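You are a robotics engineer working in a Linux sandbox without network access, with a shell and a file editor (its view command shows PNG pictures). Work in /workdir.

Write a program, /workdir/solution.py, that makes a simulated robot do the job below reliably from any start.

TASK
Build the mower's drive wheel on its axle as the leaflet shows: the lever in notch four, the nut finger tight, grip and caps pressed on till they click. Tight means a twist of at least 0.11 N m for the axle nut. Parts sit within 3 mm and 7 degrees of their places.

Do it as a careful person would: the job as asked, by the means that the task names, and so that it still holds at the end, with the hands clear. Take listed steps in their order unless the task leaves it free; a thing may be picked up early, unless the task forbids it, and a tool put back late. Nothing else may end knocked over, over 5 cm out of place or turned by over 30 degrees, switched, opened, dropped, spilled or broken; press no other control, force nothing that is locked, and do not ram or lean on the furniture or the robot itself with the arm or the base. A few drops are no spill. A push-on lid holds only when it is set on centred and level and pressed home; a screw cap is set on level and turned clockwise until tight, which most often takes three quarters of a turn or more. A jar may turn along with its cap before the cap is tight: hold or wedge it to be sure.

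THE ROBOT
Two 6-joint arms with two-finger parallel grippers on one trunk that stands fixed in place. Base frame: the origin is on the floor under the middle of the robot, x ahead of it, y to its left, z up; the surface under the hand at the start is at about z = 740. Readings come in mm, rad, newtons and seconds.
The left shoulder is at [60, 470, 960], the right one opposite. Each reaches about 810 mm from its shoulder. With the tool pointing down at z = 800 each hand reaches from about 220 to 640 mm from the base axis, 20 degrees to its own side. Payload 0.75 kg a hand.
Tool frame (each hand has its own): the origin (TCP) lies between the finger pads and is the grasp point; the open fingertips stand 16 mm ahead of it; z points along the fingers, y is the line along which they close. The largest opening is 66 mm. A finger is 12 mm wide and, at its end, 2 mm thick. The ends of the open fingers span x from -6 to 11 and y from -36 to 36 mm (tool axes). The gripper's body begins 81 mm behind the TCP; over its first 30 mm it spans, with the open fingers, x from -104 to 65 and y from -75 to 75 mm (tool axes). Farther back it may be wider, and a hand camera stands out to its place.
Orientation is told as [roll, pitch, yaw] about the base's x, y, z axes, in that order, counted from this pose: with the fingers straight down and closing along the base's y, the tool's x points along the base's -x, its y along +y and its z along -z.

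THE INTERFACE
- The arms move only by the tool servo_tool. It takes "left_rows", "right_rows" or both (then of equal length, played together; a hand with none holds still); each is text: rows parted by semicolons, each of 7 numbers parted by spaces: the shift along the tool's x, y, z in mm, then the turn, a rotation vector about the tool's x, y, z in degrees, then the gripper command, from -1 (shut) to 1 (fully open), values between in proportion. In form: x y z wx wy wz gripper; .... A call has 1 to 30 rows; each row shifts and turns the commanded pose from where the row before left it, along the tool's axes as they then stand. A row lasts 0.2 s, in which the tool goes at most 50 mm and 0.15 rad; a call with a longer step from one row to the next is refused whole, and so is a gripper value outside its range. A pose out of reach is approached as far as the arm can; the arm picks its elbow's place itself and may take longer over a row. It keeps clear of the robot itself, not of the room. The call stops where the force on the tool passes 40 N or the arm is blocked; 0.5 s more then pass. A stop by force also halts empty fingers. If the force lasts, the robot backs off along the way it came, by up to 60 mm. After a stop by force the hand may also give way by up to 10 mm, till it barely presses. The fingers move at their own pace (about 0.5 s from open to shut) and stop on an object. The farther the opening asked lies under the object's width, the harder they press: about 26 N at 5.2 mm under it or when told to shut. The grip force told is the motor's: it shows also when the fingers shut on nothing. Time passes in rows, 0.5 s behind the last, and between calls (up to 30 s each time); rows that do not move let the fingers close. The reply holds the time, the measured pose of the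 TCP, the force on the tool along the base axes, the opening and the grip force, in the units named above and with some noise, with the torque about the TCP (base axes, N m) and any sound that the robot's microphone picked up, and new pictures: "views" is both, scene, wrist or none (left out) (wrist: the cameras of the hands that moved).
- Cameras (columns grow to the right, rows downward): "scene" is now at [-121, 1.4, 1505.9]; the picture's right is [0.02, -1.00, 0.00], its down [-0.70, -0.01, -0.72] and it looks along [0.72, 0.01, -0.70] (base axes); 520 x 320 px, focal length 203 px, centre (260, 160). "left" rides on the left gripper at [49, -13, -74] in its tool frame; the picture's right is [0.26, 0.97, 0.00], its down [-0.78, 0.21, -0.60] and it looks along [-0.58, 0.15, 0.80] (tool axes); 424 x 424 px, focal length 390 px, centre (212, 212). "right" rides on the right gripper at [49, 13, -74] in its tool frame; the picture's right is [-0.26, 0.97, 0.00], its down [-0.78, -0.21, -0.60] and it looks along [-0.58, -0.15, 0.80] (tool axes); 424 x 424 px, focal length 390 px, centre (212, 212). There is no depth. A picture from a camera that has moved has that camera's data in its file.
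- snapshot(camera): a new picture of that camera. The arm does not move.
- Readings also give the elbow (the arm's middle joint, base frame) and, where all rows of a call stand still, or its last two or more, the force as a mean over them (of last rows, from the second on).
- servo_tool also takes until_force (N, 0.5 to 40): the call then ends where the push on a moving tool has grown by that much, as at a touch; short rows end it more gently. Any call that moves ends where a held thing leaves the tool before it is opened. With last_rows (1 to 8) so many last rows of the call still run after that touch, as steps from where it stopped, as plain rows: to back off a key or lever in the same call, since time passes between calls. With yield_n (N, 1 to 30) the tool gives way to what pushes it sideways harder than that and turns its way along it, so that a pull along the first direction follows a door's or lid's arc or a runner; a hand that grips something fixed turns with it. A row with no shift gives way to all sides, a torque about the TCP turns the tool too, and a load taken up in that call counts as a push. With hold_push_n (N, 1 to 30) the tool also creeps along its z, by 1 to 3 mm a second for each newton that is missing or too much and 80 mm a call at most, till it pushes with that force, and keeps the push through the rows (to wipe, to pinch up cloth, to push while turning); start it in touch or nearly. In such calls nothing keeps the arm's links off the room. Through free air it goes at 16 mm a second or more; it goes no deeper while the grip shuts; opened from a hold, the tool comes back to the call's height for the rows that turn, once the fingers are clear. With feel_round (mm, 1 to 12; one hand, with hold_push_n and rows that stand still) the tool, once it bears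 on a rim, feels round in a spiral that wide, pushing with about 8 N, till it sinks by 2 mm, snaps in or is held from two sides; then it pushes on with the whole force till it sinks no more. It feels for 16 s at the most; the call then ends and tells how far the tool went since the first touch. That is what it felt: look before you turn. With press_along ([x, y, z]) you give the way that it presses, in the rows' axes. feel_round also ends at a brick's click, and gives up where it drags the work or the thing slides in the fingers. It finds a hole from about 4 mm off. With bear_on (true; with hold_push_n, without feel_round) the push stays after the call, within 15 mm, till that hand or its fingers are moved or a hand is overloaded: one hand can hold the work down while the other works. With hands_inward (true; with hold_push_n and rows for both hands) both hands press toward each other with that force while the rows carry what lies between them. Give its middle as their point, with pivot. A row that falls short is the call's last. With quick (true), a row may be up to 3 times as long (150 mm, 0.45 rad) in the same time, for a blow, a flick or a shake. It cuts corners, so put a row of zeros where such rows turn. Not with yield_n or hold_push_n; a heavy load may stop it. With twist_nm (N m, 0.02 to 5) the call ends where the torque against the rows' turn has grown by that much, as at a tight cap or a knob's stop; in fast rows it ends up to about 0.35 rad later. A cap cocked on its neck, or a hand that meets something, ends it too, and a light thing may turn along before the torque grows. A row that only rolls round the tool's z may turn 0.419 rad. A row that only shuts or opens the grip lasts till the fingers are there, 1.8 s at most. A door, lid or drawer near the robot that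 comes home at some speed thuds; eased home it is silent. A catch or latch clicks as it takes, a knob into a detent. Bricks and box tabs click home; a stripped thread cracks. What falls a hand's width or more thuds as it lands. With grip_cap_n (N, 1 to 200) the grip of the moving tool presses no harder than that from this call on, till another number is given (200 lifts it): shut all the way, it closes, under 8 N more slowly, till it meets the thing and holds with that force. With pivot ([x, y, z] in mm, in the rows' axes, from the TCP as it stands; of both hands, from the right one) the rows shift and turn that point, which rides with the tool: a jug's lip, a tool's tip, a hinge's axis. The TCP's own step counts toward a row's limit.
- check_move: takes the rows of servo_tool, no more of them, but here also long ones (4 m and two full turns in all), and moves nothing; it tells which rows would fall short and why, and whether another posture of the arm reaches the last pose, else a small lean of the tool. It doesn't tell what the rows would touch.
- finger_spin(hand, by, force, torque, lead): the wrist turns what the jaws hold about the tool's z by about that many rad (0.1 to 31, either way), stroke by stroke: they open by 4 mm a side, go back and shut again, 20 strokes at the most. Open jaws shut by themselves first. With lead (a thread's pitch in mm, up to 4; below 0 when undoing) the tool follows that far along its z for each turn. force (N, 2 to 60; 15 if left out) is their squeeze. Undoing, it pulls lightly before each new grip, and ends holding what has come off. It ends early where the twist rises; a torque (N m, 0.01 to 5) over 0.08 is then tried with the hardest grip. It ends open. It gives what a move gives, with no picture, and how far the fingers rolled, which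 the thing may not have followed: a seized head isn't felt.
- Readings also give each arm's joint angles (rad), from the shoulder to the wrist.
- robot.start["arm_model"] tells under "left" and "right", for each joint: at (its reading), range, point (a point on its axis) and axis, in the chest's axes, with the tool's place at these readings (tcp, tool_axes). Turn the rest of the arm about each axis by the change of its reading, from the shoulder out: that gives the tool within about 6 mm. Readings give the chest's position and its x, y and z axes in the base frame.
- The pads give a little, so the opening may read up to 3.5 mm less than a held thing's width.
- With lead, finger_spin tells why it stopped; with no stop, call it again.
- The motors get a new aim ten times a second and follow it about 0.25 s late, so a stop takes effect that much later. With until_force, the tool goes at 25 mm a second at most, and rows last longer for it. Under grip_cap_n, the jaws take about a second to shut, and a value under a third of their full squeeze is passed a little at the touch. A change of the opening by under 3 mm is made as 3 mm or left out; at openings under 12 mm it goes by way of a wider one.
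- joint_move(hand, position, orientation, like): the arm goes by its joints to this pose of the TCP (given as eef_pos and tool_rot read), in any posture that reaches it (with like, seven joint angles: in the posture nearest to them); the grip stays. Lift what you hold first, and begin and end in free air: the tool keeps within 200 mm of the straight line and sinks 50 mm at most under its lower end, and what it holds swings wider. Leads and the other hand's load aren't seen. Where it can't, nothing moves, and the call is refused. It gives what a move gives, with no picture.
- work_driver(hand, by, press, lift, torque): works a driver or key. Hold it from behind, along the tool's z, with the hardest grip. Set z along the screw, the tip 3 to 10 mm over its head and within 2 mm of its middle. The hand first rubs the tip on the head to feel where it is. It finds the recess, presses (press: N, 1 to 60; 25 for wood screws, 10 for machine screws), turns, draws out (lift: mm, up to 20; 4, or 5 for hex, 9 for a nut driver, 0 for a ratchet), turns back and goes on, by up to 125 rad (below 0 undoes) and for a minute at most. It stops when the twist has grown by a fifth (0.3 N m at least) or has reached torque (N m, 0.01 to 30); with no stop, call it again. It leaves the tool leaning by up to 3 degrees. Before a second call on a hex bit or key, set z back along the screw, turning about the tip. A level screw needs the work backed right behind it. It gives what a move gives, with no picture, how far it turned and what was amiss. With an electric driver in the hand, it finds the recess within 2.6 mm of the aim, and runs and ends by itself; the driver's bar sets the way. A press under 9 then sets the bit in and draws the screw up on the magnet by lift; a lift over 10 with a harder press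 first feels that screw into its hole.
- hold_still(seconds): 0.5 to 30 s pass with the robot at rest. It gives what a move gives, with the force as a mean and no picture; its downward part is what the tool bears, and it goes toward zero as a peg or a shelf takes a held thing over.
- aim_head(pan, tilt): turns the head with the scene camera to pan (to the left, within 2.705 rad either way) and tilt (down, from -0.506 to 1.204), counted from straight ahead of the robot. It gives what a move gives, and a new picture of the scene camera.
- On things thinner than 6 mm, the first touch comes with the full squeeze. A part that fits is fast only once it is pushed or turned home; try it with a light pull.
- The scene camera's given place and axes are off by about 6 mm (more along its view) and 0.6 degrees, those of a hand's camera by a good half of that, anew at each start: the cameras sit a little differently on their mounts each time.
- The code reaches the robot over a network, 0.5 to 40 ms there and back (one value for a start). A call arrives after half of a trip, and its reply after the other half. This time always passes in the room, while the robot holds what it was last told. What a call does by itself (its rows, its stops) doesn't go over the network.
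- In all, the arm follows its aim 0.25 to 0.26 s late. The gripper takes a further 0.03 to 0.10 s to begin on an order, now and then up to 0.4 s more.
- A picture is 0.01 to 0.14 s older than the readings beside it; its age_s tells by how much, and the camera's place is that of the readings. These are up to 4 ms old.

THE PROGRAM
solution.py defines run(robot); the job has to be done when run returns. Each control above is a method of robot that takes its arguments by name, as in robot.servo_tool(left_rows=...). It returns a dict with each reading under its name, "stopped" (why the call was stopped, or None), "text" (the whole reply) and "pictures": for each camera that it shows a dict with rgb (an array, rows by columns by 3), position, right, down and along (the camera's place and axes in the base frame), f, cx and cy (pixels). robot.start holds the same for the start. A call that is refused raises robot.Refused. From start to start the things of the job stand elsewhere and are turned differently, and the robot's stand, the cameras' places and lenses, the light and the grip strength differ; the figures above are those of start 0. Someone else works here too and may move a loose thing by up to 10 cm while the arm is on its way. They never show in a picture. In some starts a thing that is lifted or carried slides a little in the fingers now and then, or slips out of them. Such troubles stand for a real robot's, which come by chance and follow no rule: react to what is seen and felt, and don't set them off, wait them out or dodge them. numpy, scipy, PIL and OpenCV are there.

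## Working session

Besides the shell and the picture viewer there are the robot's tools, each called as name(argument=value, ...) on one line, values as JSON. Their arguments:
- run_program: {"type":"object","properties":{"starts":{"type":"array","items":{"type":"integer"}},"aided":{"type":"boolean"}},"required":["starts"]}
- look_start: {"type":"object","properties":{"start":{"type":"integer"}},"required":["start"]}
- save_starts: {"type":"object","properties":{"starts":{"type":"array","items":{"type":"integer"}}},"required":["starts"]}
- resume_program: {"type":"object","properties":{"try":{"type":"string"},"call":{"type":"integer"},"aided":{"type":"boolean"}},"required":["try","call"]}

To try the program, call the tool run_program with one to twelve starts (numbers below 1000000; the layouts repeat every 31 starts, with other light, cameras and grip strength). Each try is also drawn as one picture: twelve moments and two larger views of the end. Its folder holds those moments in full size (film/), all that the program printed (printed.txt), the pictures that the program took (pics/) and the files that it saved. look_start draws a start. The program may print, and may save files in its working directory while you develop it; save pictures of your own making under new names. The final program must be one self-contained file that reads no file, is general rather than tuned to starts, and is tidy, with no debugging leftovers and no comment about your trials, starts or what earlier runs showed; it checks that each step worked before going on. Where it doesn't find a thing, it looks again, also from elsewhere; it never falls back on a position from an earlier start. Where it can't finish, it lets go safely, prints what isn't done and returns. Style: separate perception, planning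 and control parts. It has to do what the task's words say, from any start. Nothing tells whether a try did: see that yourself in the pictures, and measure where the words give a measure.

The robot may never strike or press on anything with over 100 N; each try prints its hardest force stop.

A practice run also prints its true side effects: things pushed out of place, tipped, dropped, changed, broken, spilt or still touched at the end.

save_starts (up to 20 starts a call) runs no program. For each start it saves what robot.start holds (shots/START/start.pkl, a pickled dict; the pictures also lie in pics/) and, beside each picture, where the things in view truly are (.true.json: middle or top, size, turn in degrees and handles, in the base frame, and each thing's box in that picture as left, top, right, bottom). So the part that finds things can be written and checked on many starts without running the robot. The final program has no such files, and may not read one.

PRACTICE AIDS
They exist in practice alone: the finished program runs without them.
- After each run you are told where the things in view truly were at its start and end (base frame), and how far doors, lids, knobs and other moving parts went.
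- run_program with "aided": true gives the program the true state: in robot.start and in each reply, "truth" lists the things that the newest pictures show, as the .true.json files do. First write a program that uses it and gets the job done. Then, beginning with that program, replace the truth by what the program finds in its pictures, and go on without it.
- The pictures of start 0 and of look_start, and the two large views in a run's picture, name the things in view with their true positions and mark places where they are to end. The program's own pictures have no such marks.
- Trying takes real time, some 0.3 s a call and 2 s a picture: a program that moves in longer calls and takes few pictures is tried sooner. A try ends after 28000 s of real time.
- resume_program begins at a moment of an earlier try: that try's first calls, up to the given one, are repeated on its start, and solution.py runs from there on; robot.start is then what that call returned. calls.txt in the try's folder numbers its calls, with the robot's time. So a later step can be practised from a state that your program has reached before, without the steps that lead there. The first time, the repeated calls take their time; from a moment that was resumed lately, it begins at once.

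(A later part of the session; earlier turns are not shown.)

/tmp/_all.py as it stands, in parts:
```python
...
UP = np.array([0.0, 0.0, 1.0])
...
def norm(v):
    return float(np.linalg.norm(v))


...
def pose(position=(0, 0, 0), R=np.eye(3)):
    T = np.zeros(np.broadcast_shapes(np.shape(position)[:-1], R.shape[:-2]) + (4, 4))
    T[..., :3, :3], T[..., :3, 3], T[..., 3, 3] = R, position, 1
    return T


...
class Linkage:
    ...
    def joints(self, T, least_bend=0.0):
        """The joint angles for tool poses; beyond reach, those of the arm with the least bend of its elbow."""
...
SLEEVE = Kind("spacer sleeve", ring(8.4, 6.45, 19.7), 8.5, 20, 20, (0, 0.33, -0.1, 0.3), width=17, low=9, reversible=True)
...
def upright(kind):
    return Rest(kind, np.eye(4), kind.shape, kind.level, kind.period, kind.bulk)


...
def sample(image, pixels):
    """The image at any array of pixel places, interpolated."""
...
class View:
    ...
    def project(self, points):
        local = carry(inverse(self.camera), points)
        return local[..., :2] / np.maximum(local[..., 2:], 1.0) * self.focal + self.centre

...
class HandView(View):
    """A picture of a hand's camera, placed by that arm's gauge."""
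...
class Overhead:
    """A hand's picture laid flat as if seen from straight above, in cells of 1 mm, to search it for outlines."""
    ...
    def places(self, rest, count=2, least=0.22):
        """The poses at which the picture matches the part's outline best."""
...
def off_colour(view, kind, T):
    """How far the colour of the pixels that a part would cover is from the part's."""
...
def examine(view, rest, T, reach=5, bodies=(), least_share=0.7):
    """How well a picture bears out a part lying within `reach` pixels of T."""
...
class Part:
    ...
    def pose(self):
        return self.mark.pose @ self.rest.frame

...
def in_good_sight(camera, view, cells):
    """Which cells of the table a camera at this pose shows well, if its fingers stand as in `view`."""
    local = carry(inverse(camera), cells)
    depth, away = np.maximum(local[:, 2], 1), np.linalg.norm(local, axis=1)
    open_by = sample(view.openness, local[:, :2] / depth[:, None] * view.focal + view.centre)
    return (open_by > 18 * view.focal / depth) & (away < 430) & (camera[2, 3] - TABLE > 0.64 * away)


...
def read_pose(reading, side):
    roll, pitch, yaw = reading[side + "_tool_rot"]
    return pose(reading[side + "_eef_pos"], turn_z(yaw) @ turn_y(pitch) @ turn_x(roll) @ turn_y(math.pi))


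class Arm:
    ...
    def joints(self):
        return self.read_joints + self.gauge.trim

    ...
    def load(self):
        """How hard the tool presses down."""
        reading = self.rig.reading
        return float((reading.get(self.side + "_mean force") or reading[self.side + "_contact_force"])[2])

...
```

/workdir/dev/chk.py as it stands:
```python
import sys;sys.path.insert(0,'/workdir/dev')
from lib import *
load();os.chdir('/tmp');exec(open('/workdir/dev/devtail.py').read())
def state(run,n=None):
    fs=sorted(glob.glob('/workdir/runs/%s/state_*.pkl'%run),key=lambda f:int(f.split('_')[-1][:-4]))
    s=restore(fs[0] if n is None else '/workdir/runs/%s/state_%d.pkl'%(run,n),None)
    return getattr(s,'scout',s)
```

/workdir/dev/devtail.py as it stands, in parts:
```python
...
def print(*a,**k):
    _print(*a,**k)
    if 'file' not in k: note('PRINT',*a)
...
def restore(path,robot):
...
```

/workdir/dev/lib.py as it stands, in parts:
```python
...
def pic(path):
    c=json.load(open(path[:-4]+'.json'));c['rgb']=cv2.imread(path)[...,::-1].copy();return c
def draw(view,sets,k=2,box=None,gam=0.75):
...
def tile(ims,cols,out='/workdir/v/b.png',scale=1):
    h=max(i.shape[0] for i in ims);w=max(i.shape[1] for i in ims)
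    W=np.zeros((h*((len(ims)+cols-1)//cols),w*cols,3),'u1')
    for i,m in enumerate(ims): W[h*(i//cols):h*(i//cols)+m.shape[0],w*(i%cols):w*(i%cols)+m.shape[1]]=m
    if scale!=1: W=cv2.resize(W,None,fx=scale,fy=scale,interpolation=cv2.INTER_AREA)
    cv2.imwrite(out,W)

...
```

View /workdir/v/b.png

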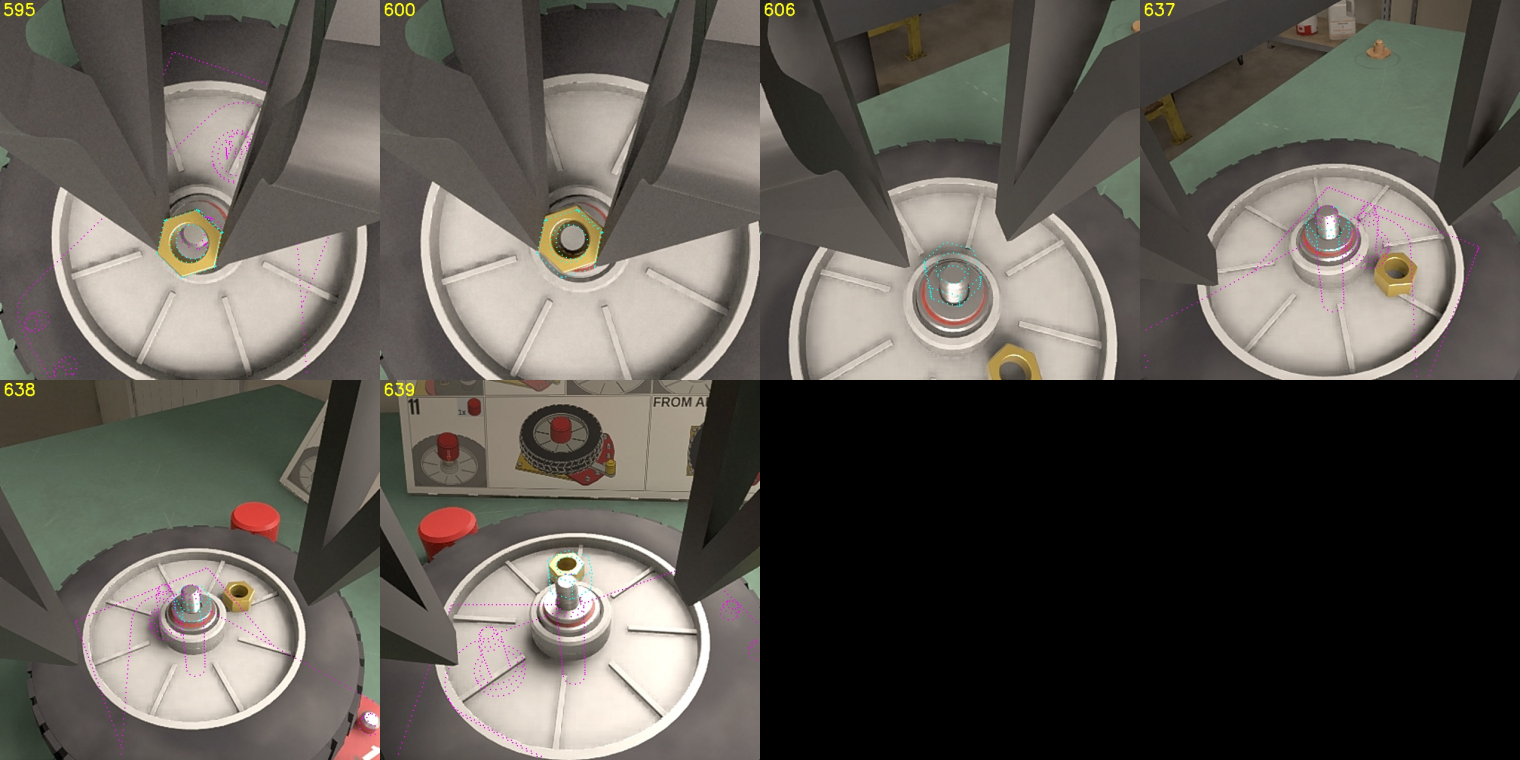

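```bash
cd /workdir && cat > /tmp/c.py <<'E'
import sys,pickle
sys.path.insert(0,'/workdir/dev')
from chk import *
np.set_printoptions(precision=1,suppress=True,linewidth=200)
for run in sorted(glob.glob('/workdir/runs/023_*')):
    L=pickle.load(open(run+'/log.pkl','rb'));out=[]
    for i in range(3,len(L)):
        n,kw,r=L[i]
        side='left' if 'left_rows' in kw else 'right' if 'right_rows' in kw else None
        if not side: continue
        rows=kw[side+'_rows'].split(';')
        if len(rows)==2 and float(rows[-1].split()[-1])>-1 and side+'_grasp_force' in L[i-1][2] and L[i-1][2][side+'_grasp_force']>10 and L[i-1][2][side+'_gripper_width']>5:
            j=i-1
            while L[j][0]=='servo_tool' and len(L[j][1].get(side+'_rows','').split(';'))==3 and i-j<3: j-=1
            while side+'_eef_pos' not in L[j][2]: j-=1
            d=np.array(L[i-1][2][side+'_eef_pos'])-L[j][2][side+'_eef_pos'];e=np.array(r[side+'_eef_pos'])-L[i-1][2][side+'_eef_pos']
            out.append((norm(d[:2]),d[2],norm(e),i))
    o=np.array(out);k=np.argsort(-np.hypot(o[:,0],o[:,1]))[:4]
    print(run[-7:],len(o),'xy',np.percentile(o[:,0],[50,90]),'z',np.percentile(o[:,1],[10,50,90]),'after',np.percentile(o[:,2],[50,90]),o[k][:,[3,0,1]].tolist().__repr__()[:0],' '.join('%d:%.1f/%.1f'%(a[3],a[0],a[1]) for a in o[k]))
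s=restore('/workdir/runs/023_start14/state_569.pkl',None)
for a in s.rig.arms.values(): print(a.learnt*1000)
M=pickle.load(open('/workdir/runs/023_start14/moves.pkl','rb'))
for m in M:
    if 578<m[-1]<606: print(m[-1],m[0][0],'aim-read',(m[1]-m[2])*1000,'way',m[3],'miss',m[5]*1000,m[6])
E
python3 /tmp/c.py
```

```text
start10 17 xy [0.3 1. ] z [-0.6  0.1  1.9] after [0.5 1.9]  69:0.8/4.4 436:0.3/-2.9 623:0.2/2.3 487:1.4/1.6
start11 16 xy [0.1 0.5] z [-0.2  0.   0.4] after [0.7 1.6]  572:0.8/-1.3 162:0.5/0.6 314:0.2/0.5 181:0.4/0.2
start12 17 xy [0.3 1. ] z [-0.1  0.1  1.3] after [0.5 1.9]  420:1.8/4.7 629:0.2/2.0 847:1.1/-0.1 562:1.0/-0.3
start14 14 xy [0.2 1.3] z [-0.1  0.2  3. ] after [0.5 1.8]  603:3.5/4.4 402:1.3/3.8 565:1.2/0.9 68:0.2/1.1
start17 20 xy [0.3 0.6] z [-0.1  0.2  0.8] after [0.6 2. ]  138:0.2/1.6 207:0.4/0.9 1093:0.9/0.4 616:0.5/0.8
start19 16 xy [0.2 0.4] z [-0.1  0.1  1.5] after [0.6 1.2]  341:0.2/2.8 634:0.3/2.1 448:0.2/0.9 966:0.5/0.1
start20 17 xy [0.1 0.6] z [-0.2  0.   0.8] after [0.4 0.9]  323:1.3/3.2 162:0.1/1.3 501:0.7/-0.2 482:0.5/0.0
_start3 15 xy [0.1 0.7] z [-0.5 -0.1  1. ] after [0.3 1.6]  194:1.3/1.4 384:0.7/1.5 559:0.2/-0.9 307:0.1/-0.7
_start4 17 xy [0.1 0.6] z [-0.1  0.1  0.4] after [0.3 1.8]  424:0.9/-1.3 802:0.8/0.4 404:0.0/0.6 313:0.3/0.5
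_start6 14 xy [0.1 0.5] z [-0.1  0.   1.3] after [0.4 0.9]  395:0.4/2.5 598:1.2/1.7 472:0.4/0.4 188:0.5/-0.1
_start7 16 xy [0.2 0.3] z [-1.1 -0.   0.6] after [1.2 3.3]  650:0.2/-1.5 680:0.3/-1.4 425:0.1/1.3 604:0.4/-0.8
_start9 14 xy [0.3 0.6] z [-0.8  0.1  0.4] after [0.7 1.2]  422:0.2/-2.2 323:0.4/-1.1 194:0.7/0.9 469:0.6/0.3
[[ -7.9 -20.   18.8  15.8  -9.7 -13.5]
 [ -0.5 -20.   15.8  18.8  -7.7 -10.5]]
[[-4.3 -2.7  2.6  2.1  0.4 -4.6]
 [-1.4 -2.4  4.1  1.8  0.7 -3.2]]
579 l aim-read [ -8.6 -65.2  20.4  15.6  -4.1 -14.4] way [-1. -1.  1. -1.  1.  1.] miss [-0.4 -7.9  2.1 -0.  -2.5 -7.7] False
580 l aim-read [ -8.1 -61.6  21.4   9.4  -0.8  -3.1] way [-1. -1.  1. -1.  1.  1.] miss [ 0.5 -4.3  3.2 -3.3  0.8  3.5] True
582 l aim-read [-13.1 -34.7  39.2   9.5 -21.7   2.9] way [-1.  1.  1. -1. -1.  1.] miss [-3.2 -7.7 19.9  0.1 -6.4  8.4] True
583 l aim-read [-14.7 -79.1  55.   11.8 -36.3  -1.1] way [-1. -1.  1. -1. -1.  1.] miss [ -3.7  -5.7  34.    2.4 -18.7   1.4] True
584 l aim-read [-15.9 -76.7  45.8  13.4 -27.7  -4.3] way [-1. -1.  1. -1. -1.  1.] miss [-3.6  2.4 24.8  3.2 -6.  -2.3] True
585 l aim-read [-12.9 -74.4  42.4   9.6 -16.9  -0.6] way [-1. -1.  1. -1.  1.  1.] miss [ 0.7 -0.8 -3.3 -1.7 -7.9  3.6] True
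586 l aim-read [-12.7 -78.   43.6  10.6 -18.8  -1.1] way [-1. -1.  1. -1.  1.  1.] miss [ 0.2 -4.6  1.1  1.1 -2.  -0.4] True
587 l aim-read [-12.5 -77.2  42.9  10.7 -18.5  -1.1] way [-1. -1.  1. -1.  1.  1.] miss [ 0.1 -3.7 -0.6  0.   0.3  0. ] True
588 l aim-read [-12.4 -77.   42.6  10.6 -18.6  -0.8] way [-1. -1.  1. -1.  1.  1.] miss [ 0.1 -3.5 -0.4 -0.1 -0.1  0.2] True
589 l aim-read [-12.3 -76.1  40.7  10.7 -17.9  -1. ] way [-1. -1.  1. -1.  1.  1.] miss [ 0.1 -2.6 -1.9  0.1  0.7 -0.2] True
590 l aim-read [-12.4 -77.2  41.3  11.6 -19.1  -3.2] way [-1. -1.  1. -1.  1.  1.] miss [-0.2 -3.7  0.6  0.9 -1.2 -2.2] True
591 l aim-read [-11.6 -19.5  36.6  15.7 -14.5  -1.3] way [-1.  1.  1. -1.  1.  1.] miss [ 0.8  8.3 -4.8  4.2  4.6  1.9] False
593 l aim-read [-10.8 -80.8  47.9  14.5 -32.8   0. ] way [-1. -1.  1.  1. -1.  1.] miss [ 0.8 -7.3 26.9 -2.9 -8.2  2.8] False
595 l aim-read [-11.5 -83.3  34.   19.7 -14.3 -10.7] way [-1. -1.  1.  1.  1. -1.] miss [-0.7 -9.9 13.   2.3 -2.6  1.4] False
596 l aim-read [-11.1 -77.4  31.    5.6 -18.4   1. ] way [-1. -1.  1. -1. -1.  1.] miss [ 0.5 -4.1 10.  -5.1  6.2  3.8] True
597 l aim-read [-11.5 -77.1  29.2  12.2 -19.9  -5.9] way [-1. -1.  1. -1.  1.  1.] miss [-0.4  0.3 -1.8  3.2 -8.8 -4.4] True
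598 l aim-read [-11.1 -75.1  26.9  11.6 -19.9  -0.5] way [-1. -1.  1. -1. -1.  1.] miss [ 0.3  2.1 -2.2 -0.7  3.5  5.4] True
599 l aim-read [-11.4 -27.5  25.4  18.  -12.7  -4.8] way [-1.  1.  1. -1. -1.  1.] miss [-0.3  0.3 -1.5  6.4  7.2 -4.3] False
604 l aim-read [-10.4 -82.4  22.3  12.9 -16.3   1.2] way [ 0. -1. -1.  1.  1. -1.] miss [-4.4 -8.7 16.3 -4.3 -2.4 13.4] True
605 l aim-read [  1.9 -51.4   9.5   9.7  12.1  10.8] way [ 1. -1.  1.  1.  1.  1.] miss [  0.6 -11.1 -11.5  -6.5  24.8  12.6] True
```

```bash
cd /workdir && grep -c REFUSED runs/023_*/notes.txt | tr '\n' ' '; cat > /tmp/c.py <<'E'
import sys,pickle
sys.path.insert(0,'/workdir/dev')
from chk import *
np.set_printoptions(precision=0,suppress=True,linewidth=200)
for run in sorted(glob.glob('/workdir/runs/023_*')):
    fs=sorted(glob.glob(run+'/state_*.pkl'),key=lambda f:int(f.split('_')[-1][:-4]))
    o=[]
    for f in fs:
        s=restore(f,None);o.append([abs(a.learnt.mean(0)).max()*1000 for a in s.rig.arms.values()])
    print(run[-7:],np.array(o).T[0],np.array(o).T[1])
    if run.endswith('14'): print([f.split('_')[-1][:-4] for f in fs])
L=pickle.load(open('/workdir/runs/023_start14/log.pkl','rb'))
import collections
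c=collections.Counter()
for i,(n,kw,r) in enumerate(L[:610]):
    for l in r.get('text','').split('\n'):
        k=re.sub(r'[-\d.]+','#',l)[:70]
        if c[k]==0 and not re.match(r'(left|right|chest|clock|head)',k): print(i,l[:200])
        c[k]+=1
E
python3 /tmp/c.py
```

```text
runs/023_start10/notes.txt:0 runs/023_start11/notes.txt:0 runs/023_start12/notes.txt:0 runs/023_start14/notes.txt:0 runs/023_start17/notes.txt:0 runs/023_start19/notes.txt:0 runs/023_start20/notes.txt:0 runs/023_start3/notes.txt:0 runs/023_start4/notes.txt:0 runs/023_start6/notes.txt:0 runs/023_start7/notes.txt:0 runs/023_start9/notes.txt:0 start10 [4. 4. 4. 4. 4. 4. 4. 6. 6. 6. 8. 8. 3. 3.] [ 4.  3.  4.  3.  4.  3.  4.  6.  3.  6. 10.  6.  4.  3.]
start11 [2. 3. 3. 3. 3. 3. 3. 3. 3. 3. 9. 9. 8. 8.] [ 3.  4.  2.  8.  6.  3.  8.  8.  7. 11. 10. 14. 12.  3.]
start12 [ 3.  3.  3.  3.  3.  3.  3.  6.  5.  6.  5.  7.  9. 11.] [ 2.  6.  7. 11. 12. 20. 17. 17. 17. 18. 20.  9.  8.  4.]
start14 [ 6.  5.  5.  5.  5.  8.  8.  5.  5.  5. 17. 18. 20.] [ 4.  2.  3.  6.  4.  5.  7.  8.  5. 15. 12.  5.  4.]
['37', '70', '122', '162', '202', '262', '298', '333', '378', '424', '465', '528', '569']
start17 [ 3.  3. 11.  5.  4.  3.  8.  5.  9.  8. 11. 17. 19.  6.] [6. 2. 4. 5. 6. 3. 8. 3. 6. 5. 9. 9. 9. 9.]
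start19 [ 5.  4.  4.  5.  5.  5.  6.  5.  4.  1.  7.  8. 10. 10.] [ 4.  5.  3.  3.  3.  6. 11.  7.  8. 10. 11. 17. 17.  4.]
start20 [6. 6. 6. 6. 6. 6. 6. 3. 3. 3. 7. 7.] [ 3.  8. 12.  7. 11.  9. 10. 10. 12.  8. 11. 10.]
_start3 [3. 3. 3. 3. 3. 3. 3. 3. 3. 3. 5. 5. 4. 4.] [ 2.  4.  5.  5. 12.  9.  9.  4.  2.  4.  7.  4.  3.  4.]
_start4 [2. 2. 2. 2. 2. 2. 2. 3. 3. 3. 3. 5. 7. 3.] [ 4.  7. 14.  6.  4.  7. 10. 12.  9. 10.  3.  5.  4.  2.]
_start6 [5. 6. 4. 6. 6. 6. 6. 5. 5. 5. 5. 3. 6. 6.] [ 4.  6.  9. 12. 10. 13. 15. 14. 19. 17. 19. 20. 18.  3.]
_start7 [10. 10.  8.  7.  6.  5.  6.  7.  9.  6. 10. 17. 17. 20.] [ 4.  4. 10. 12.  2.  5.  6.  6.  6.  5.  5.  8.  8.  6.]
_start9 [3. 3. 3. 3. 3. 3. 3. 2. 2. 2. 4. 6. 2. 2.] [ 3.  3. 10.  2.  6.  4.  6.  6.  6.  8.  8.  7.  6.  4.]
55 taken
115 stops so far: 1, the hardest at 40 N
115 stopped in row 4 (right hand): the force on the tool passed its limit at 40 N (the readings are from after the stop); the commanded pose is now the measured one
198 heard: snap
343 heard: thud
343 stopped in row 11 (right hand): the held thing left the tool; the commanded pose is now the measured one
```

```bash
cd /workdir && cat src/30_find.py src/12_bulk.py
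```

```text
# ====================================================================== perception: finding things

FAINT, DOUBTFUL, SURE = 0.33, 0.45, 0.62


def chroma(rgb):
    """Red and blue against green, which shadows leave nearly unchanged."""
    logs = np.log(rgb.astype(np.float32) + 4)
    return logs[..., (0, 2)] - logs[..., 1:2]


def spot_fixture(view):
    """The fixture's rough pose in a picture of the scene camera, by its red plate; None if it doesn't show."""
    cell, half = 4.0, 36
    x, y = np.meshgrid(np.arange(120, 850, cell), np.arange(-600, 600, cell))
    red = sample(chroma(view.rgb), view.project(np.stack([x, y, np.full_like(x, TABLE + PLATE_TOP)], -1)))[..., 0]
    red = np.clip((red - np.median(red) - 0.1) / 0.25, 0, 1).astype(np.float32)
    foot, best = np.array(FOOT), (0.5, None)
    for angle in np.radians(np.arange(0, 360, 4)):
        plate, below = np.zeros((2, 2 * half + 1, 2 * half + 1), np.uint8)
        for mask, outline in ((plate, PLATE), (below, foot)):
            cv2.fillPoly(mask, [np.round(outline @ turn_z(angle)[:2, :2].T / cell + half).astype(np.int32)], 1)
        around = cv2.dilate(plate | below, np.ones((7, 7), np.uint8)) - (plate | below)
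        score = cv2.filter2D(red, -1, plate / plate.sum() - around / around.sum())
        at = np.unravel_index(np.argmax(score), score.shape)
        if score[at] > best[0]:
            best = score[at], pose([x[at], y[at], TABLE], turn_z(angle))
    return best[1]


def fit_fixture(view, T, reach):
    """The fixture's pose in a hand's picture, where it shows up to `reach` pixels from T."""
    fits = []
    for angle in (0, -0.07, 0.07) if reach > 30 else (0,):
        start = seek(view, FIXTURE, nudged(T, np.r_[0, 0, 0, 0, 0, angle]), reach)
        fits.append(fit_edges(view, FIXTURE, start, weights(10, 10, 10, 0.05, 0.05, 0.05), reaches=(9, 6, 4, 3, 2, 1.5)))
    return max(fits, key=lambda fit: fit.support)


class Overhead:
    """A hand's picture laid flat as if seen from straight above, in cells of 1 mm, to search it for outlines."""

    SPAN, BORDER, UNSEEN = 460, 150, 0.1

    def __init__(self, view):
        self.view, self.levels = view, {}
        self.corner = view.on_level(view.centre, TABLE)[:2] - self.SPAN / 2

    def maps(self, level):
        level = 4 * round(level / 4)
        if level not in self.levels:
            x, y = np.meshgrid(*(start + np.arange(self.SPAN) for start in self.corner))
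            pixels = self.view.project(np.stack([x, y, np.full_like(x, TABLE + level)], -1))
            maps = edge_maps(sample(self.view.tone, pixels))
            maps[:, sample(self.view.openness, pixels) < 5] = self.UNSEEN
            self.levels[level] = np.pad(maps, ((0, 0), (self.BORDER,) * 2, (self.BORDER,) * 2),
                                        constant_values=self.UNSEEN)
        return self.levels[level]

    def places(self, rest, count=2, least=0.22):
        """The poses at which the picture matches the part's outline best."""
        maps, scores, outlines = self.maps(rest.level), [], outlines_of(rest)
        for _, cells, ways in outlines:
            scores.append(sum(maps[way, y:y + self.SPAN:2, x:x + self.SPAN:2]
                              for (x, y), way in zip(cells + self.BORDER, ways)) / len(ways))
        score, turn = np.max(scores, axis=0), np.argmax(scores, axis=0)
        found = []
        while len(found) < count and score.max() > least:
            y, x = np.unravel_index(np.argmax(score), score.shape)
            found.append(pose([*(self.corner + (2 * x, 2 * y)), TABLE], turn_z(outlines[turn[y, x]][0])))
            cv2.circle(score, (int(x), int(y)), int(rest.kind.radius), 0, -1)
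        return found


@cache
def outlines_of(rest):
    """For each of a part's distinct turns: the cells of its outline from above, and their normals' directions."""
    eye = np.array([0.1, 0, 5000])
    points, tangents = rest.shape.edges(np.eye(4), eye, 1.0)
    shown = np.isinf(rest.shape.hit(np.eye(4), points, unit(eye - points)))
    shown &= (abs(points[:, 2] - rest.level) < 4.5) & (abs(tangents[:, 2]) < 0.9)
    thin = np.flatnonzero(shown)[::1 + shown.sum() // 90]
    points, normals = points[thin], np.cross(tangents[thin], UP)
    arc_step = 9.0 if rest.kind.radius > 50 else 3.0
    count = max(1, math.ceil(rest.period * np.linalg.norm(points[:, :2], axis=1).max() / arc_step))
    return [(angle, np.round(points @ turn_z(angle).T)[:, :2].astype(int), direction_bins(normals @ turn_z(angle).T))
            for angle in np.arange(count) * rest.period / count]


def table_tint(view):
    tints = chroma(view.rgb[::4, ::4])[view.openness[::4, ::4] > 3]
    green = tints[(tints[:, 0] < -0.06) & (tints[:, 1] < 0.05)]
    return np.median(green, axis=0) if len(green) > 300 else np.array([-0.35, -0.18])


def shows_table(view, points):
    """Which points show the table's green, and which of them are in the open at all."""
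    pixels = view.project(points)
    tint = chroma(sample(view.rgb, pixels)) - table_tint(view)
    in_open = sample(view.openness, pixels) > 4
    return in_open & (abs(tint) < (0.16, 0.2)).all(-1), in_open


def covered_colours(view, kind, T, bodies=()):
    """The colours of some of the pixels that a part would cover."""
    pixels = np.clip(view.project(carry(T, kind.shape.edges(T, view.eye, 3.0)[0])), 0, view.size)
    pixels = np.transpose(grid(*np.linspace(pixels.min(0), pixels.max(0), 24).T))
    rays = view.rays(pixels)
    depth = kind.shape.hit(T, view.eye, rays)
    shown = np.isfinite(depth) & (sample(view.openness, pixels) > 2)
    for shape, place in bodies:
        shown &= shape.hit(place, view.eye, rays) > depth - 1
    return sample(view.rgb, pixels)[shown]


def off_colour(view, kind, T):
    """How far the colour of the pixels that a part would cover is from the part's."""
    colours = covered_colours(view, kind, T)
    if len(colours) < 10:
        return 1.0
    tint = chroma(colours.mean(0)) - table_tint(view)
    least, most = np.reshape(kind.tint, (2, 2)).T
    return norm(tint - np.clip(tint, least, most))


def seal_evidence(view, kind, T, bodies):
    """Rings on one axle have much the same edges; but a bearing shows its red seal, and the steel washer hides it."""
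    telling = kind is BEARING or kind is STEEL_WASHER and T[2, 3] < TABLE + SHOULDER + 2.5
    colours = covered_colours(view, kind, T, bodies) if telling else []
    if len(colours) < 10:
        return 0.0
    red = np.mean(chroma(colours)[:, 0] - table_tint(view)[0] > 0.7)
    return np.interp(red, (0.03, 0.18), (-0.3, 0)) if kind is BEARING else np.interp(red, (0.08, 0.2), (0.1, -0.2))


def turned_to_hole(view, T):
    """The shield at T, turned to where the picture shows its outer hole; None if that doesn't show."""
    angles, turns = np.radians(np.arange(0, 360, 15)), np.radians(np.arange(0, 360, 1.5))
    outward = np.c_[np.cos(angles), np.sin(angles), 0 * angles]
    poses = T @ pose(R=turn_z(turns))
    points = carry(poses, 10.45 * outward + (SHAFT_X, 0, 2)).reshape(-1, 3)
    tangents = (np.cross(UP, outward) @ np.swapaxes(poses[:, :3, :3], 1, 2)).reshape(-1, 3)
    pixels = view.project(points)
    u, v = np.clip(pixels, 0, view.size - 1).astype(int).T
    match = view.edge_maps[direction_bins(view.normals(points, tangents)), v, u] * (view.openness[v, u] > 2)
    match = match.reshape(len(turns), -1).mean(1)
    best = np.argmax(match)
    rival = match[abs(wrap(turns - turns[best])) > 0.3].max()
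    note("    hole", round(match[best], 2), round(rival, 2), round(57.3 * wrap(turns[best])))  #D
    return poses[best] if match[best] > max(0.2, 1.6 * rival) else None


def green_around(view, rest, T):
    """The share of a part's near surroundings that shows the table."""
    points = carry(T, footprint(rest.bulk, 9, 8.0))
    points = points[np.min([bulk.placed(T).gaps(points) for bulk in rest.bulk], axis=0) > 5]
    green, in_open = shows_table(view, points[view.unhidden(points, [(rest.shape, T)])])
    return (green.sum() + 2) / (in_open.sum() + 2)


@dataclass(eq=False)
class Find:
    """A part as one picture shows it."""
    rest: Rest
    view: HandView
    fit: Fit
    score: float = 0.0

    def is_like(self, other):
        return other.rest is self.rest and norm((other.fit.pose - self.fit.pose)[:3, 3]) < 10

    @property
    def bulk(self):
        return [bulk.placed(self.fit.pose) for bulk in self.rest.bulk]


def examine(view, rest, T, reach=5, bodies=(), least_share=0.7):
    """How well a picture bears out a part lying within `reach` pixels of T."""
    start = seek(view, rest.shape, T, reach, bodies, stride=1)
    start = shifted(T, view.on_level(view.project(start[:3, 3]), T[2, 3]) - T[:3, 3])
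    refine = partial(fit_edges, view, rest.shape, prior=weights(3, 3, 1, 0.01, 0.01, 0.15), bodies=bodies,
                     reaches=(5, 3, 2, 1.5) if rest.kind.radius > 50 else (2.5, 1.5))
    fit = refine(start)
    if fit.support < FAINT:
        return Find(rest, view, fit)
    turned = turned_to_hole(view, fit.pose) if rest.kind is SHIELD else fit.pose
    if rest.kind is SHIELD and turned is not None:
        fit = refine(turned)
    score = (fit.support - off_colour(view, rest.kind, fit.pose @ rest.frame)
             - 0.5 * max(0, least_share - share_in_sight(view, rest.shape, fit.pose, bodies))
             - 0.5 * max(0, 0.5 - green_around(view, rest, fit.pose)))
    return Find(rest, view, fit, score if turned is not None else min(score, DOUBTFUL + 0.06))


def search(view, rests):
    overhead = Overhead(view)
    finds = [examine(view, rest, T) for rest in rests for T in overhead.places(rest)]
    return [find for find in finds if find.score > DOUBTFUL]


def best_finds(finds, wanted, taken):
    """The best finds of the wanted kinds that keep off each other and off the room already taken."""
    chosen, wanted, taken = [], list(wanted), list(taken)
    for find in sorted(finds, key=lambda find: -find.score - 0.15 * (find.rest.kind.radius > 50)):
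        middle = find.fit.pose[:3, 3]
        if find.rest.kind in wanted and all(bulk.gaps(middle) > 4 for bulk in taken):
            chosen.append(find)
            wanted.remove(find.rest.kind)
            taken += find.bulk
    return chosen


class Round:
    """The room that an upright disc or ring takes, from the table up to `top`."""

    def __init__(self, radius, top, at=(0, 0), inner=-math.inf):
        self.radius, self.top, self.at, self.inner = radius, top, np.array(at, float), inner

    def placed(self, T):
        at = carry(T, [*self.at, self.top])
        return Round(self.radius, at[2], at[:2], self.inner)

    def gaps(self, points):
        out = np.hypot(points[..., 0] - self.at[0], points[..., 1] - self.at[1])
        return np.maximum(np.maximum(out - self.radius, self.inner - out), points[..., 2] - self.top)


class Block:
    """The room that a convex outline takes, from the table up to `top`."""

    def __init__(self, corners, top):
        self.corners, self.top = np.array(corners, float), top
        self.at = self.corners.mean(0)
        self.radius = float(np.linalg.norm(self.corners - self.at, axis=1).max())
        self.sides = ConvexHull(self.corners).equations

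    def placed(self, T):
        corners = carry(T, np.c_[self.corners, np.full(len(self.corners), self.top)])
        return Block(corners[:, :2], corners[:, 2].max())

    def gaps(self, points):
        out = (points[..., :2] @ self.sides[:, :2].T + self.sides[:, 2]).max(-1)
        return np.maximum(out, points[..., 2] - self.top)


def oblong(x0, x1, y0, y1):
    return [(x0, y0), (x1, y0), (x1, y1), (x0, y1)]


def footprint(bulks, margin, spacing):
    """Points of the plane z = 0 that cover some bulks, widened by a margin."""
    points = []
    for bulk in bulks:
        if isinstance(bulk, Round):
            for radius in np.arange(bulk.radius + margin, 0, -spacing):
                points.append(arc(radius, 0, 360, 2 + math.ceil(TURN * radius / spacing), bulk.at)[1:])
        else:
            low, high = bulk.corners.min(0) - margin, bulk.corners.max(0) + margin
            points.append(np.transpose(grid(*(np.linspace(a, b, 1 + math.ceil((b - a) / spacing))
                                              for a, b in zip(low, high)))))
    return np.pad(np.vstack(points), ((0, 0), (0, 1)))
```

```bash
cd /workdir && for r in 3 4 6 7 9 10 11 12 14 17 19 20; do echo "== $r: $(./nt 023_start$r | awk '/CHECKPOINT/{s=$3" "$4} /CHECKPOINT hub/{exit} /PRINT|STOP|SOUND heard: thud/ && !/torque|sank|it has|felt/{printf "%s ", $0" ["s"];"}' | cut -c1-600)"; done; ./st 023_start7 "dust shield" | grep -v -E "hunt|line up|fixture|lower" | head -40 | cut -c1-140
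```

```text
== 3:  527 STOP the force on the tool passed its limit at 42 N (the readings are from after the stop) [ball bearing]; 
== 4:  327 PRINT the spacer sleeve sits askew in the fingers [spacer sleeve]; 
== 6:  412 PRINT the hub cap is not where it was [drive wheel];  428 STOP the held thing left the tool [drive wheel];  429 PRINT the drive wheel is not in the fingers, which stand at 0 mm [drive wheel]; 
== 7:  51 STOP the held thing left the tool [height lever];  52 PRINT the height lever is not in the fingers, which stand at 0 mm [height lever];  165 STOP the force on the tool passed its limit at 47 N (the readings are from after the stop) [bronze bushing];  205 PRINT the dust shield sticks 22 mm above its seat [dust shield]; 
== 9:  154 STOP the held thing left the tool [dust shield];  155 PRINT the dust shield is not in the fingers, which stand at 0 mm [dust shield]; 
== 10:  124 STOP the force on the tool passed its limit at 41 N (the readings are from after the stop) [bronze bushing];  577 STOP the force on the tool passed its limit at 42 N (the readings are from after the stop) [ball bearing];  590 STOP the held thing left the tool [steel washer];  591 PRINT the steel washer is not in the fingers, which stand at 0 mm [steel washer]; 
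== 11:  31 PRINT the dust shield is not where it was [height lever];  226 STOP the held thing left the tool [ball bearing];  227 PRINT the ball bearing is not in the fingers, which stand at 0 mm [ball bearing]; 
== 12:  208 PRINT the ball bearing is not where it was [ball bearing];  582 STOP the force on the tool passed its limit at 43 N (the readings are from after the stop) [ball bearing]; 
== 14:  115 STOP the force on the tool passed its limit at 40 N (the readings are from after the stop) [bronze bushing];  343 STOP the held thing left the tool [pinion gear];  343 SOUND heard: thud [pinion gear];  344 PRINT the pinion gear is not in the fingers, which stand at 0 mm [pinion gear];  522 STOP the force on the tool passed its limit at 44 N (the readings are from after the stop) [ball bearing];  633 PRINT the fingers do not get hold of the nut on the axle [axle nut];  692 PRINT the axle nut is not found [axle nut];  750 PRINT the axle nut is not found [axle nut];  805 PRINT the axle nut i
== 17:  222 STOP the force on the tool passed its limit at 45 N (the readings are from after the stop) [bronze bushing];  443 PRINT the spacer sleeve is not found [spacer sleeve]; 
== 19: 
== 20:  618 PRINT the steel washer is not in the fingers, which stand at 14 mm [steel washer];  644 PRINT the steel washer is not in the fingers, which stand at 0 mm [steel washer];  656 PRINT the steel washer is not in the fingers, which stand at 0 mm [steel washer];  669 PRINT the steel washer is not in the fingers, which stand at 0 mm [steel washer];  681 PRINT the steel washer is not in the fingers, which stand at 0 mm [steel washer];  692 PRINT the steel washer is not in the fingers, which stand at 0 mm [steel washer];  705 PRINT the steel washer is not in the fingers, which stand at 0 mm [steel

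 173 CHECKPOINT dust shield
 173 dust shield right cost 0.9 lean 22.0 via None
 174 hole 0.65 0.09 0
 180 shut dust shield 20.9 off [0.6 0 -0.5 0.3 0.2 0.1]
 182 held 0.78 432 20.9 [-0.1 0 -0.1 0.4 0.3 -0.7]
 184 held 0.64 431 20.4 [-1. 0 -0.4 -0.1 0.4 0.2]
 192 dipped 95 89.2 [-1.8 -1.2 63.3 -0.7 0.4 0.3] [-5. -5. -0.6] 20.4 468.2  => 88.0 t1
 197 dipped 80 76.8 [-1.1 -0.7 50.9 0.1 0.5 -0.2] [-3.2 -2.7 -0.2] 20.4 473.5  => 76.0 t1
 200 wiggled 48.0 [0.4 1. 22.1 0.3 -0.7 1.8] [-4.2 -7.3 10.9] 20.4 482.4  => 45.0 t4
 202 down 48.2 [0.3 0.6 22.3 0 -0.8 1.4] [-8.4 -8.7 9.9] 20.4 484.1  => 45.0 t4
 204 down 48.1 [0.4 0.9 22.2 0 -0.5 1.2] [-8.1 -10.8 10.7] 20.4 485.9  => 45.0 t4
 205 PRINT the dust shield sticks 22 mm above its seat
 209 held 0.63 440 20.4 [-0.3 -0.1 -0.5 0.9 3.7 -0.4]
 211 held 0.57 439 20.4 [0. 0 0 -0.2 0 -0.]
 217 hole 0.4 0.09 -9
 217 dust shield right cost 0.8 lean 22.0 via None
 218 hole 0.64 0.08 0
 224 shut dust shield 20.9 off [0.6 0 0.6 0.1 -0.2 -0.3]
 226 held 0.71 424 20.9 [-0.2 0.1 0.1 0.2 0 -0.3]
 227 held 0.75 424 20.9 [-0.1 0 0 0 0.1 0.4]
 231 dipped 95 89.8 [-0.3 -0.9 64. -0.2 -0.1 -0.2] [0.3 -1.8 0.3] 20.9 537.8  => 90.0 t0
 236 dipped 80 76.1 [-0.3 -0.6 50.3 -0.3 0.2 0.] [1.3 -0.5 1.7] 20.9 543.1  => 76.0 t1
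 239 wiggled 29.6 [0.2 -0.2 3.8 -0.3 -0.2 0.2] [1.5 1.3 -2.9] 20.9 551.9  => 29.0 t0
 241 down 25.7 [0.3 0.3 -0.1 0.2 -0.1 0.2] [-2.6 -3.2 7.9] 20.9 553.5  => 26.0 t0
 247 built dust shield 0.75 0.75 432 [0.4 0.2 0.3 0.5 0.2 0.6]
 247 TRUTH [500.0, -15.0, 773.0] yaw -90.0 tilt 0 z 26.0
```

```bash
cd /workdir && ./st 023_start4 "spacer sleeve" | grep -v -E "hunt|line up|fixture|lower" | head -22 | cut -c1-140; ./nt 023_start17 | grep -E "found|closer|CHECKPOINT h" | head -40 | cut -c1-100
```

```text
 315 CHECKPOINT spacer sleeve
 315 spacer sleeve left cost 2.3 lean 38.0 via None
 325 shut spacer sleeve 16.1 off [3.1 0 1.6 0 0.4 0.1]
 327 held 0.62 200 16.1 [4. 1.5 -0.9 -2.9 9.8 1.6]
 327 PRINT the spacer sleeve sits askew in the fingers
 331 held 0.63 200 16.1 [-0.5 0.5 0.2 -1.7 -1. 0.4]
 333 held 0.61 201 16.1 [-2.7 -0.5 -1.3 1.7 -9.3 1.1]
 335 held 0.67 209 16.1 [1. -0.5 -1.6 -0.1 -0.1 -0.1]
 342 spacer sleeve right cost 0.7 lean 22.0 via None
 354 shut spacer sleeve 16.1 off [-0.4 0 0.5 -0.4 0.2 0.]
 356 held 0.83 177 16.1 [0.4 0.1 -0.9 0.4 -0.5 0.1]
 357 held 0.71 177 16.1 [-1.1 -0.3 1.6 0 0.3 -0.]
 360 dipped 95 89.5 [-1.4 -0.1 40.1 -0.3 0.6 -0.2] [0.5 -0.6 1.8] 16.1 795.3  => 90.0 t0
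 363 dipped 80 77.9 [-0.1 -0.1 28.5 -0.2 0.1 0.] [2.4 0.6 5.8] 16.1 798.6  => 78.0 t0
 365 down 69.5 [0.4 0.1 20.1 -0.1 0 -0.3] [0.5 0.8 1.] 16.1 800.4  => 69.0 t0
 367 down 60.7 [0.3 -0.1 11.3 -0.2 -0.1 -0.2] [2.8 0.9 1.3] 16.1 802.2  => 60.0 t0
 369 down 52.5 [0.8 -0.1 3.1 -0.1 -0.1 -0.2] [1.8 1. 0.8] 16.1 804.0  => 52.0 t0
 371 down 50.3 [0.2 0 0.9 -0.2 0 -0.3] [2.4 0.2 8.1] 16.1 805.6  => 50.0 t0
 376 built spacer sleeve 0.76 0.76 96 [0 0.1 0 0.5 0.3 -0.]
 376 TRUTH [450.0, -115.0, 800.0] yaw 138.0 tilt 0 z 50.0
 66 CHECKPOINT height lever
 443 PRINT the spacer sleeve is not found
 459 closer spacer sleeve 0.51 0.35
 471 closer spacer sleeve 0.54 0.38
1065 CHECKPOINT hub cap
```

```bash
cd /workdir && cat nt; grep -E "found|closer" runs/023_start17/notes.txt | cut -c1-90 | head -24; python3 - <<'E'
import pickle
L=pickle.load(open('/workdir/runs/023_start17/log.pkl','rb'));last=None
for i in range(0,520):
    for t in L[i][2].get('truth',[]) or []:
        if t['name']=='spacer sleeve' and (t['centre'],t['tilt'])!=last: last=(t['centre'],t['tilt']);print(i,t['centre'],t['tilt'],end=' | ')
E
echo; for r in 3 4 6 7 9 10 11 12 14 17 19 20; do echo -n "$r: "; grep -E "^ *[0-9]+ +found" runs/023_start$r/notes.txt | awk '$1<100{n++; for(i=3;i<=NF;i++) if($i ~ /^0\.[0-9]+$/){ if($i<0.66) printf "%s %s=%s; ",$3,$4,$i; break}; c=$1} END{print "n",n,"calls",c}'; done
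```

```text
#!/bin/bash
grep -v "line up\|  hunt\|fixture [lr]\|  found\|confirm\|  fixture\|^  File\|^    \^\|~~" /workdir/runs/$1/notes.txt | sed 's/  */ /g; s/\([0-9]\.[0-9]\)[0-9][0-9][0-9]*/\1/g' | cut -c1-150
  66   found height lever 0.9 [ 606.6 -220.8  747.6] 3
  66   found dust shield 0.88 [ 464.9 -403.   742. ] -88
  66   found drive wheel 0.87 [590.9 303.1 781. ] 0
  66   found pinion gear 0.93 [469.6 -85.1 754. ] 20
  66   found axle nut 0.91 [361.9 233.7 750. ] -2
  66   found ball bearing 0.9 [399.1 -43.7 748.5] 0
  66   found hub cap 0.89 [669.  -47.7 775. ] 0
  66   found ball bearing 0.87 [414.6  54.7 748.5] 0
  66   found lever grip 0.87 [ 388.  -111.7  753. ] 92
  66   found steel washer 0.84 [405.5 403.7 756.3] 0
  66   found pinion cap 0.82 [ 555.1 -374.4  748. ] 0
  66   found bronze bushing 0.8 [ 558.8 -466.1  756. ] 0
  66   found bronze washer 0.75 [ 405.6 -251.1  757. ] 0
 443 PRINT the spacer sleeve is not found
 459   closer spacer sleeve 0.51 0.35
 471   closer spacer sleeve 0.54 0.38
 479   found spacer sleeve 0.84 [372.5 121.4 760. ] 0
0 [370.0, 123.0, 750.0] 0 | 488 [368.0, 125.0, 755.0] 1 | 489 [368.0, 125.0, 786.0] 1 | 490 [513.0, 47.0, 865.0] 12 | 491 [552.0, 35.0, 863.0] 1 | 492 [551.0, 35.0, 854.0] 1 | 493 [550.0, 35.0, 847.0] 1 | 494 [550.0, 35.0, 843.0] 1 | 495 [550.0, 34.0, 848.0] 1 | 496 [551.0, 35.0, 849.0] 1 | 497 [550.0, 36.0, 840.0] 1 | 499 [550.0, 35.0, 833.0] 0 | 500 [549.0, 36.0, 831.0] 0 | 501 [549.0, 36.0, 829.0] 0 | 502 [550.0, 35.0, 825.0] 0 | 504 [550.0, 35.0, 819.0] 1 | 506 [550.0, 35.0, 810.0] 1 | 508 [550.0, 35.0, 802.0] 0 | 510 [550.0, 35.0, 800.0] 0 | 
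3: n 14 calls 34
4: n 14 calls 56
6: height lever=0.64; lever grip=0.65; n 14 calls 42
7: n 15 calls 57
9: pinion gear=0.62; n 14 calls 45
10: n 14 calls 37
11: n 15 calls 35
12: n 14 calls 32
14: n 14 calls 37
17: n 13 calls 66
19: n 14 calls 37
20: n 14 calls 31
```

```bash
cd /workdir && cat dev/lib.py | head -30; ls runs/023_start17/pics | head -5; cat runs/023_start17/pics/$(ls runs/023_start17/pics | grep json | sed -n 8p) | head -c 600; sed -n '/^class HandView/,/^class Mark/p' src/25_calib.py
```

```text
import glob,pickle,json,sys,os,time
def load(upto=99):
    src=''.join(open(f).read() for f in sorted(glob.glob('/workdir/src/*.py')) if int(os.path.basename(f)[:2])<=upto)
    open('/tmp/_all.py','w').write(src)
    exec(compile(src,'/tmp/_all.py','exec'),sys._getframe(1).f_globals)
import numpy as np,cv2
np.set_printoptions(precision=2,suppress=True,linewidth=200)
def pic(path):
    c=json.load(open(path[:-4]+'.json'));c['rgb']=cv2.imread(path)[...,::-1].copy();return c
def draw(view,sets,k=2,box=None,gam=0.75):
    im=(255*(view.rgb[...,::-1]/255.)**gam).astype('u1')
    x0,y0,x1,y1=[int(v) for v in (box if box is not None else (0,0,im.shape[1],im.shape[0]))]
    pad=400;im=cv2.copyMakeBorder(im,pad,pad,pad,pad,cv2.BORDER_CONSTANT)
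    im=cv2.resize(im[y0+pad:y1+pad,x0+pad:x1+pad],None,fx=k,fy=k,interpolation=cv2.INTER_CUBIC)
    cols=[(255,255,0),(255,0,255),(0,255,0),(0,128,255)]
    for i,P in enumerate(sets):
        if len(P)==0: continue
        for u,v in (view.project(P)-[x0,y0])*k:
            if 0<=u<im.shape[1]-1 and 0<=v<im.shape[0]-1:
                im[int(v-.5):int(v-.5)+2,int(u-.5):int(u-.5)+2]=cols[i%4]
    return im
def tile(ims,cols,out='/workdir/v/b.png',scale=1):
    h=max(i.shape[0] for i in ims);w=max(i.shape[1] for i in ims)
    W=np.zeros((h*((len(ims)+cols-1)//cols),w*cols,3),'u1')
    for i,m in enumerate(ims): W[h*(i//cols):h*(i//cols)+m.shape[0],w*(i%cols):w*(i%cols)+m.shape[1]]=m
    if scale!=1: W=cv2.resize(W,None,fx=scale,fy=scale,interpolation=cv2.INTER_AREA)
    cv2.imwrite(out,W)

def scatter(sets,title='',w=500,h=420):
    im=np.full((h,w,3),255,'u1');P=np.vstack(sets);lo,hi=P.min(0),P.max(0);lo,hi=lo-(hi-lo)*.05,hi+(hi-lo)*.05
000_left.json
000_left.png
000_right.json
000_right.png
000_scene.json
{"position": [565.2, 48.0, 1005.7], "right": [-0.8537, -0.492, 0.1704], "down": [-0.4903, 0.8698, 0.0552], "along": [-0.1754, -0.0364, -0.9838], "f": 389.9, "cx": 212.0, "cy": 212.0, "age_s": 0.092}class HandView(View):
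    """A picture of a hand's camera, placed by that arm's gauge."""

    def __init__(self, picture, gauge, read, opening):
        super().__init__(picture)
        self.gauge, self.read, self.opening = gauge, read, opening
        self.place()

    def place(self):
        self.tool = self.gauge.tool(self.read)
        self.camera = self.tool @ self.gauge.mount
        self.screens = [(finger_shape(self.opening), self.tool)]

    @cached_property
    def openness(self):
        """For each pixel, how many pixels it is from the fingers and the picture's border."""
        mask = np.pad(np.ones(self.size[::-1] - 2, np.uint8), 1)
        for finger in self.screens[0][0].solids:
            corners = self.project(carry(self.tool, finger.corners)).astype(np.int32)
            cv2.fillConvexPoly(mask, cv2.convexHull(corners), 0)
        return cv2.distanceTransform(mask, cv2.DIST_L2, 3)


class Mark:
```

```bash
cd /workdir && cat > /tmp/d.py <<'E'
import sys,pickle
sys.path.insert(0,'/workdir/dev')
from chk import *
run='023_start17';s=state(run,66);L=pickle.load(open('/workdir/runs/%s/log.pkl'%run,'rb'))
T=pose((372.5,121.4,740));rest=upright(SLEEVE);ims=[]
for f in sorted(glob.glob('/workdir/runs/%s/pics/*.png'%run)):
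    n=int(os.path.basename(f)[:3]);side=f.split('_')[-1][:-4]
    if side=='scene' or not (0<n<=66 or 444<=n<=479): continue
    p=pic(f);arm=s.rig.arms[side]
    r=L[n][2]
    v=HandView(p,arm.gauge,arm.linkage.joints(read_pose(r,side)),r[side+'_gripper_width'])
    px=v.project(T[:3,3]+10*UP)
    if sample(v.openness,px[None])[0]<8: continue
    e=examine(v,rest,T);pl=Overhead(v).places(rest,8)
    print(n,side,px.round(),'good',in_good_sight(v.camera,v,T[None,:3,3])[0],round(e.fit.support,2),round(e.score,2),'col',round(off_colour(v,SLEEVE,T),2),'rank',[i for i,q in enumerate(pl) if norm(q[:3,3]-T[:3,3])<6],len(pl))
    ims.append(draw(v,[],2,(px[0]-45,px[1]-45,px[0]+45,px[1]+45)))
tile(ims,8)
E
python3 /tmp/d.py
```

```text
Traceback (most recent call last):
  File "/tmp/d.py", line 17, in <module>
    tile(ims,8)
    ~~~~^^^^^^^
  File "/workdir/dev/lib.py", line 23, in tile
    h=max(i.shape[0] for i in ims);w=max(i.shape[1] for i in ims)
ValueError: max() iterable argument is empty
```

View /workdir/v/b.png

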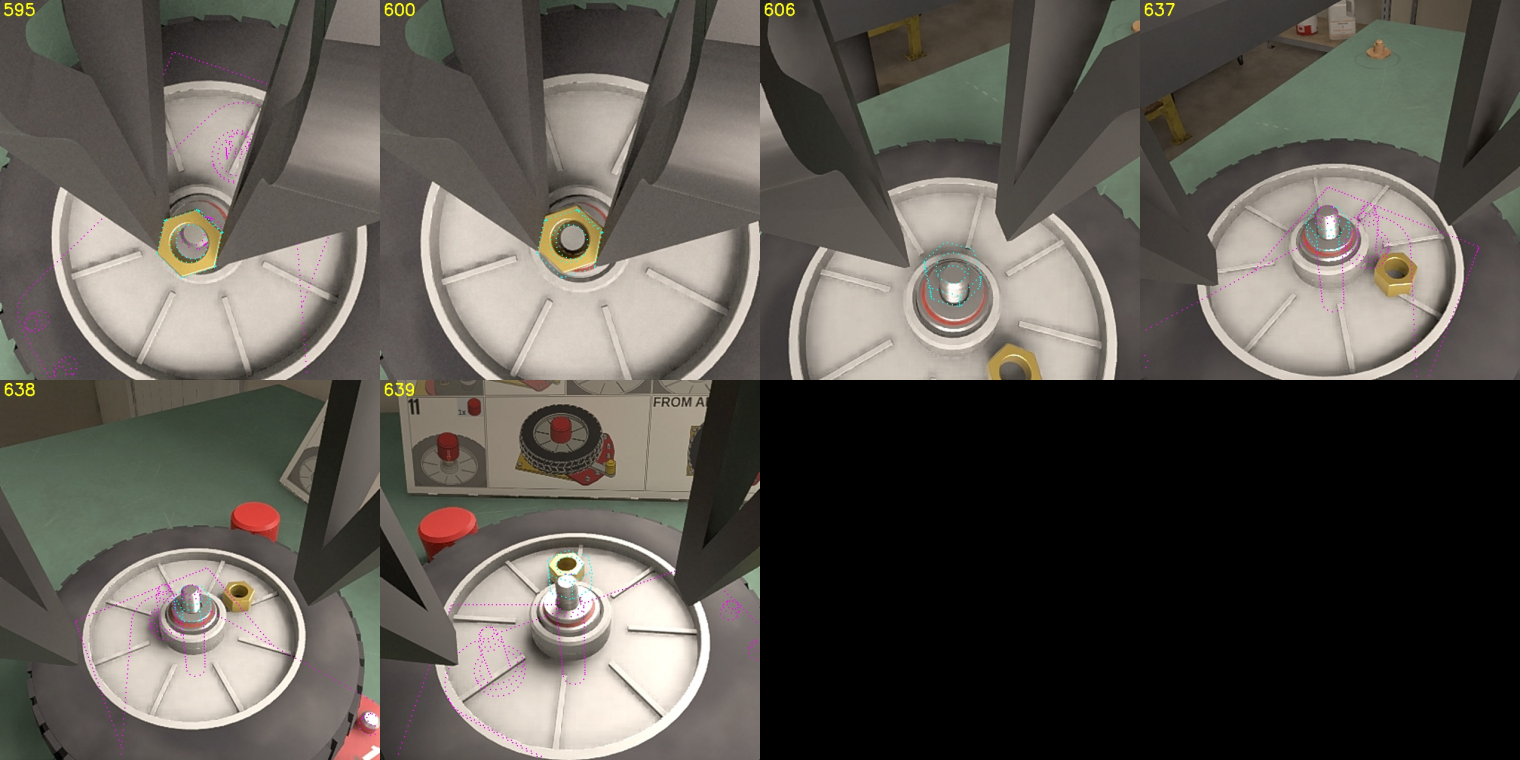

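```bash
cd /workdir && ls runs/023_start17/pics/*.png | wc -l; ls runs/023_start17/pics/*.png | sed 's/.*\///' | tr '\n' ' ' | cut -c1-400; echo; ls runs/023_start17/pics/*.png | tail -2;  head -12 runs/023_start17/calls.txt | cut -c1-150
```

```text
286
000_left.png 000_right.png 000_scene.png 006_scene.png 007_left.png 009_left.png 010_left.png 012_left.png 014_left.png 016_left.png 017_left.png 019_left.png 024_right.png 026_right.png 027_right.png 029_right.png 030_right.png 031_right.png 033_right.png 034_right.png 036_right.png 038_right.png 041_left.png 042_left.png 044_left.png 045_left.png 047_left.png 050_right.png 051_right.png 053_righ

runs/023_start17/pics/994_left.png
runs/023_start17/pics/999_left.png
1 0.8 s joint_move
2 4.9 s servo_tool
3 5.6 s joint_move
4 9.9 s servo_tool
5 11.0 s aim_head
6 16.2 s servo_tool
7 19.2 s servo_tool
8 22.0 s servo_tool
9 27.6 s servo_tool
10 33.5 s servo_tool
11 36.1 s servo_tool
12 38.8 s servo_tool
```

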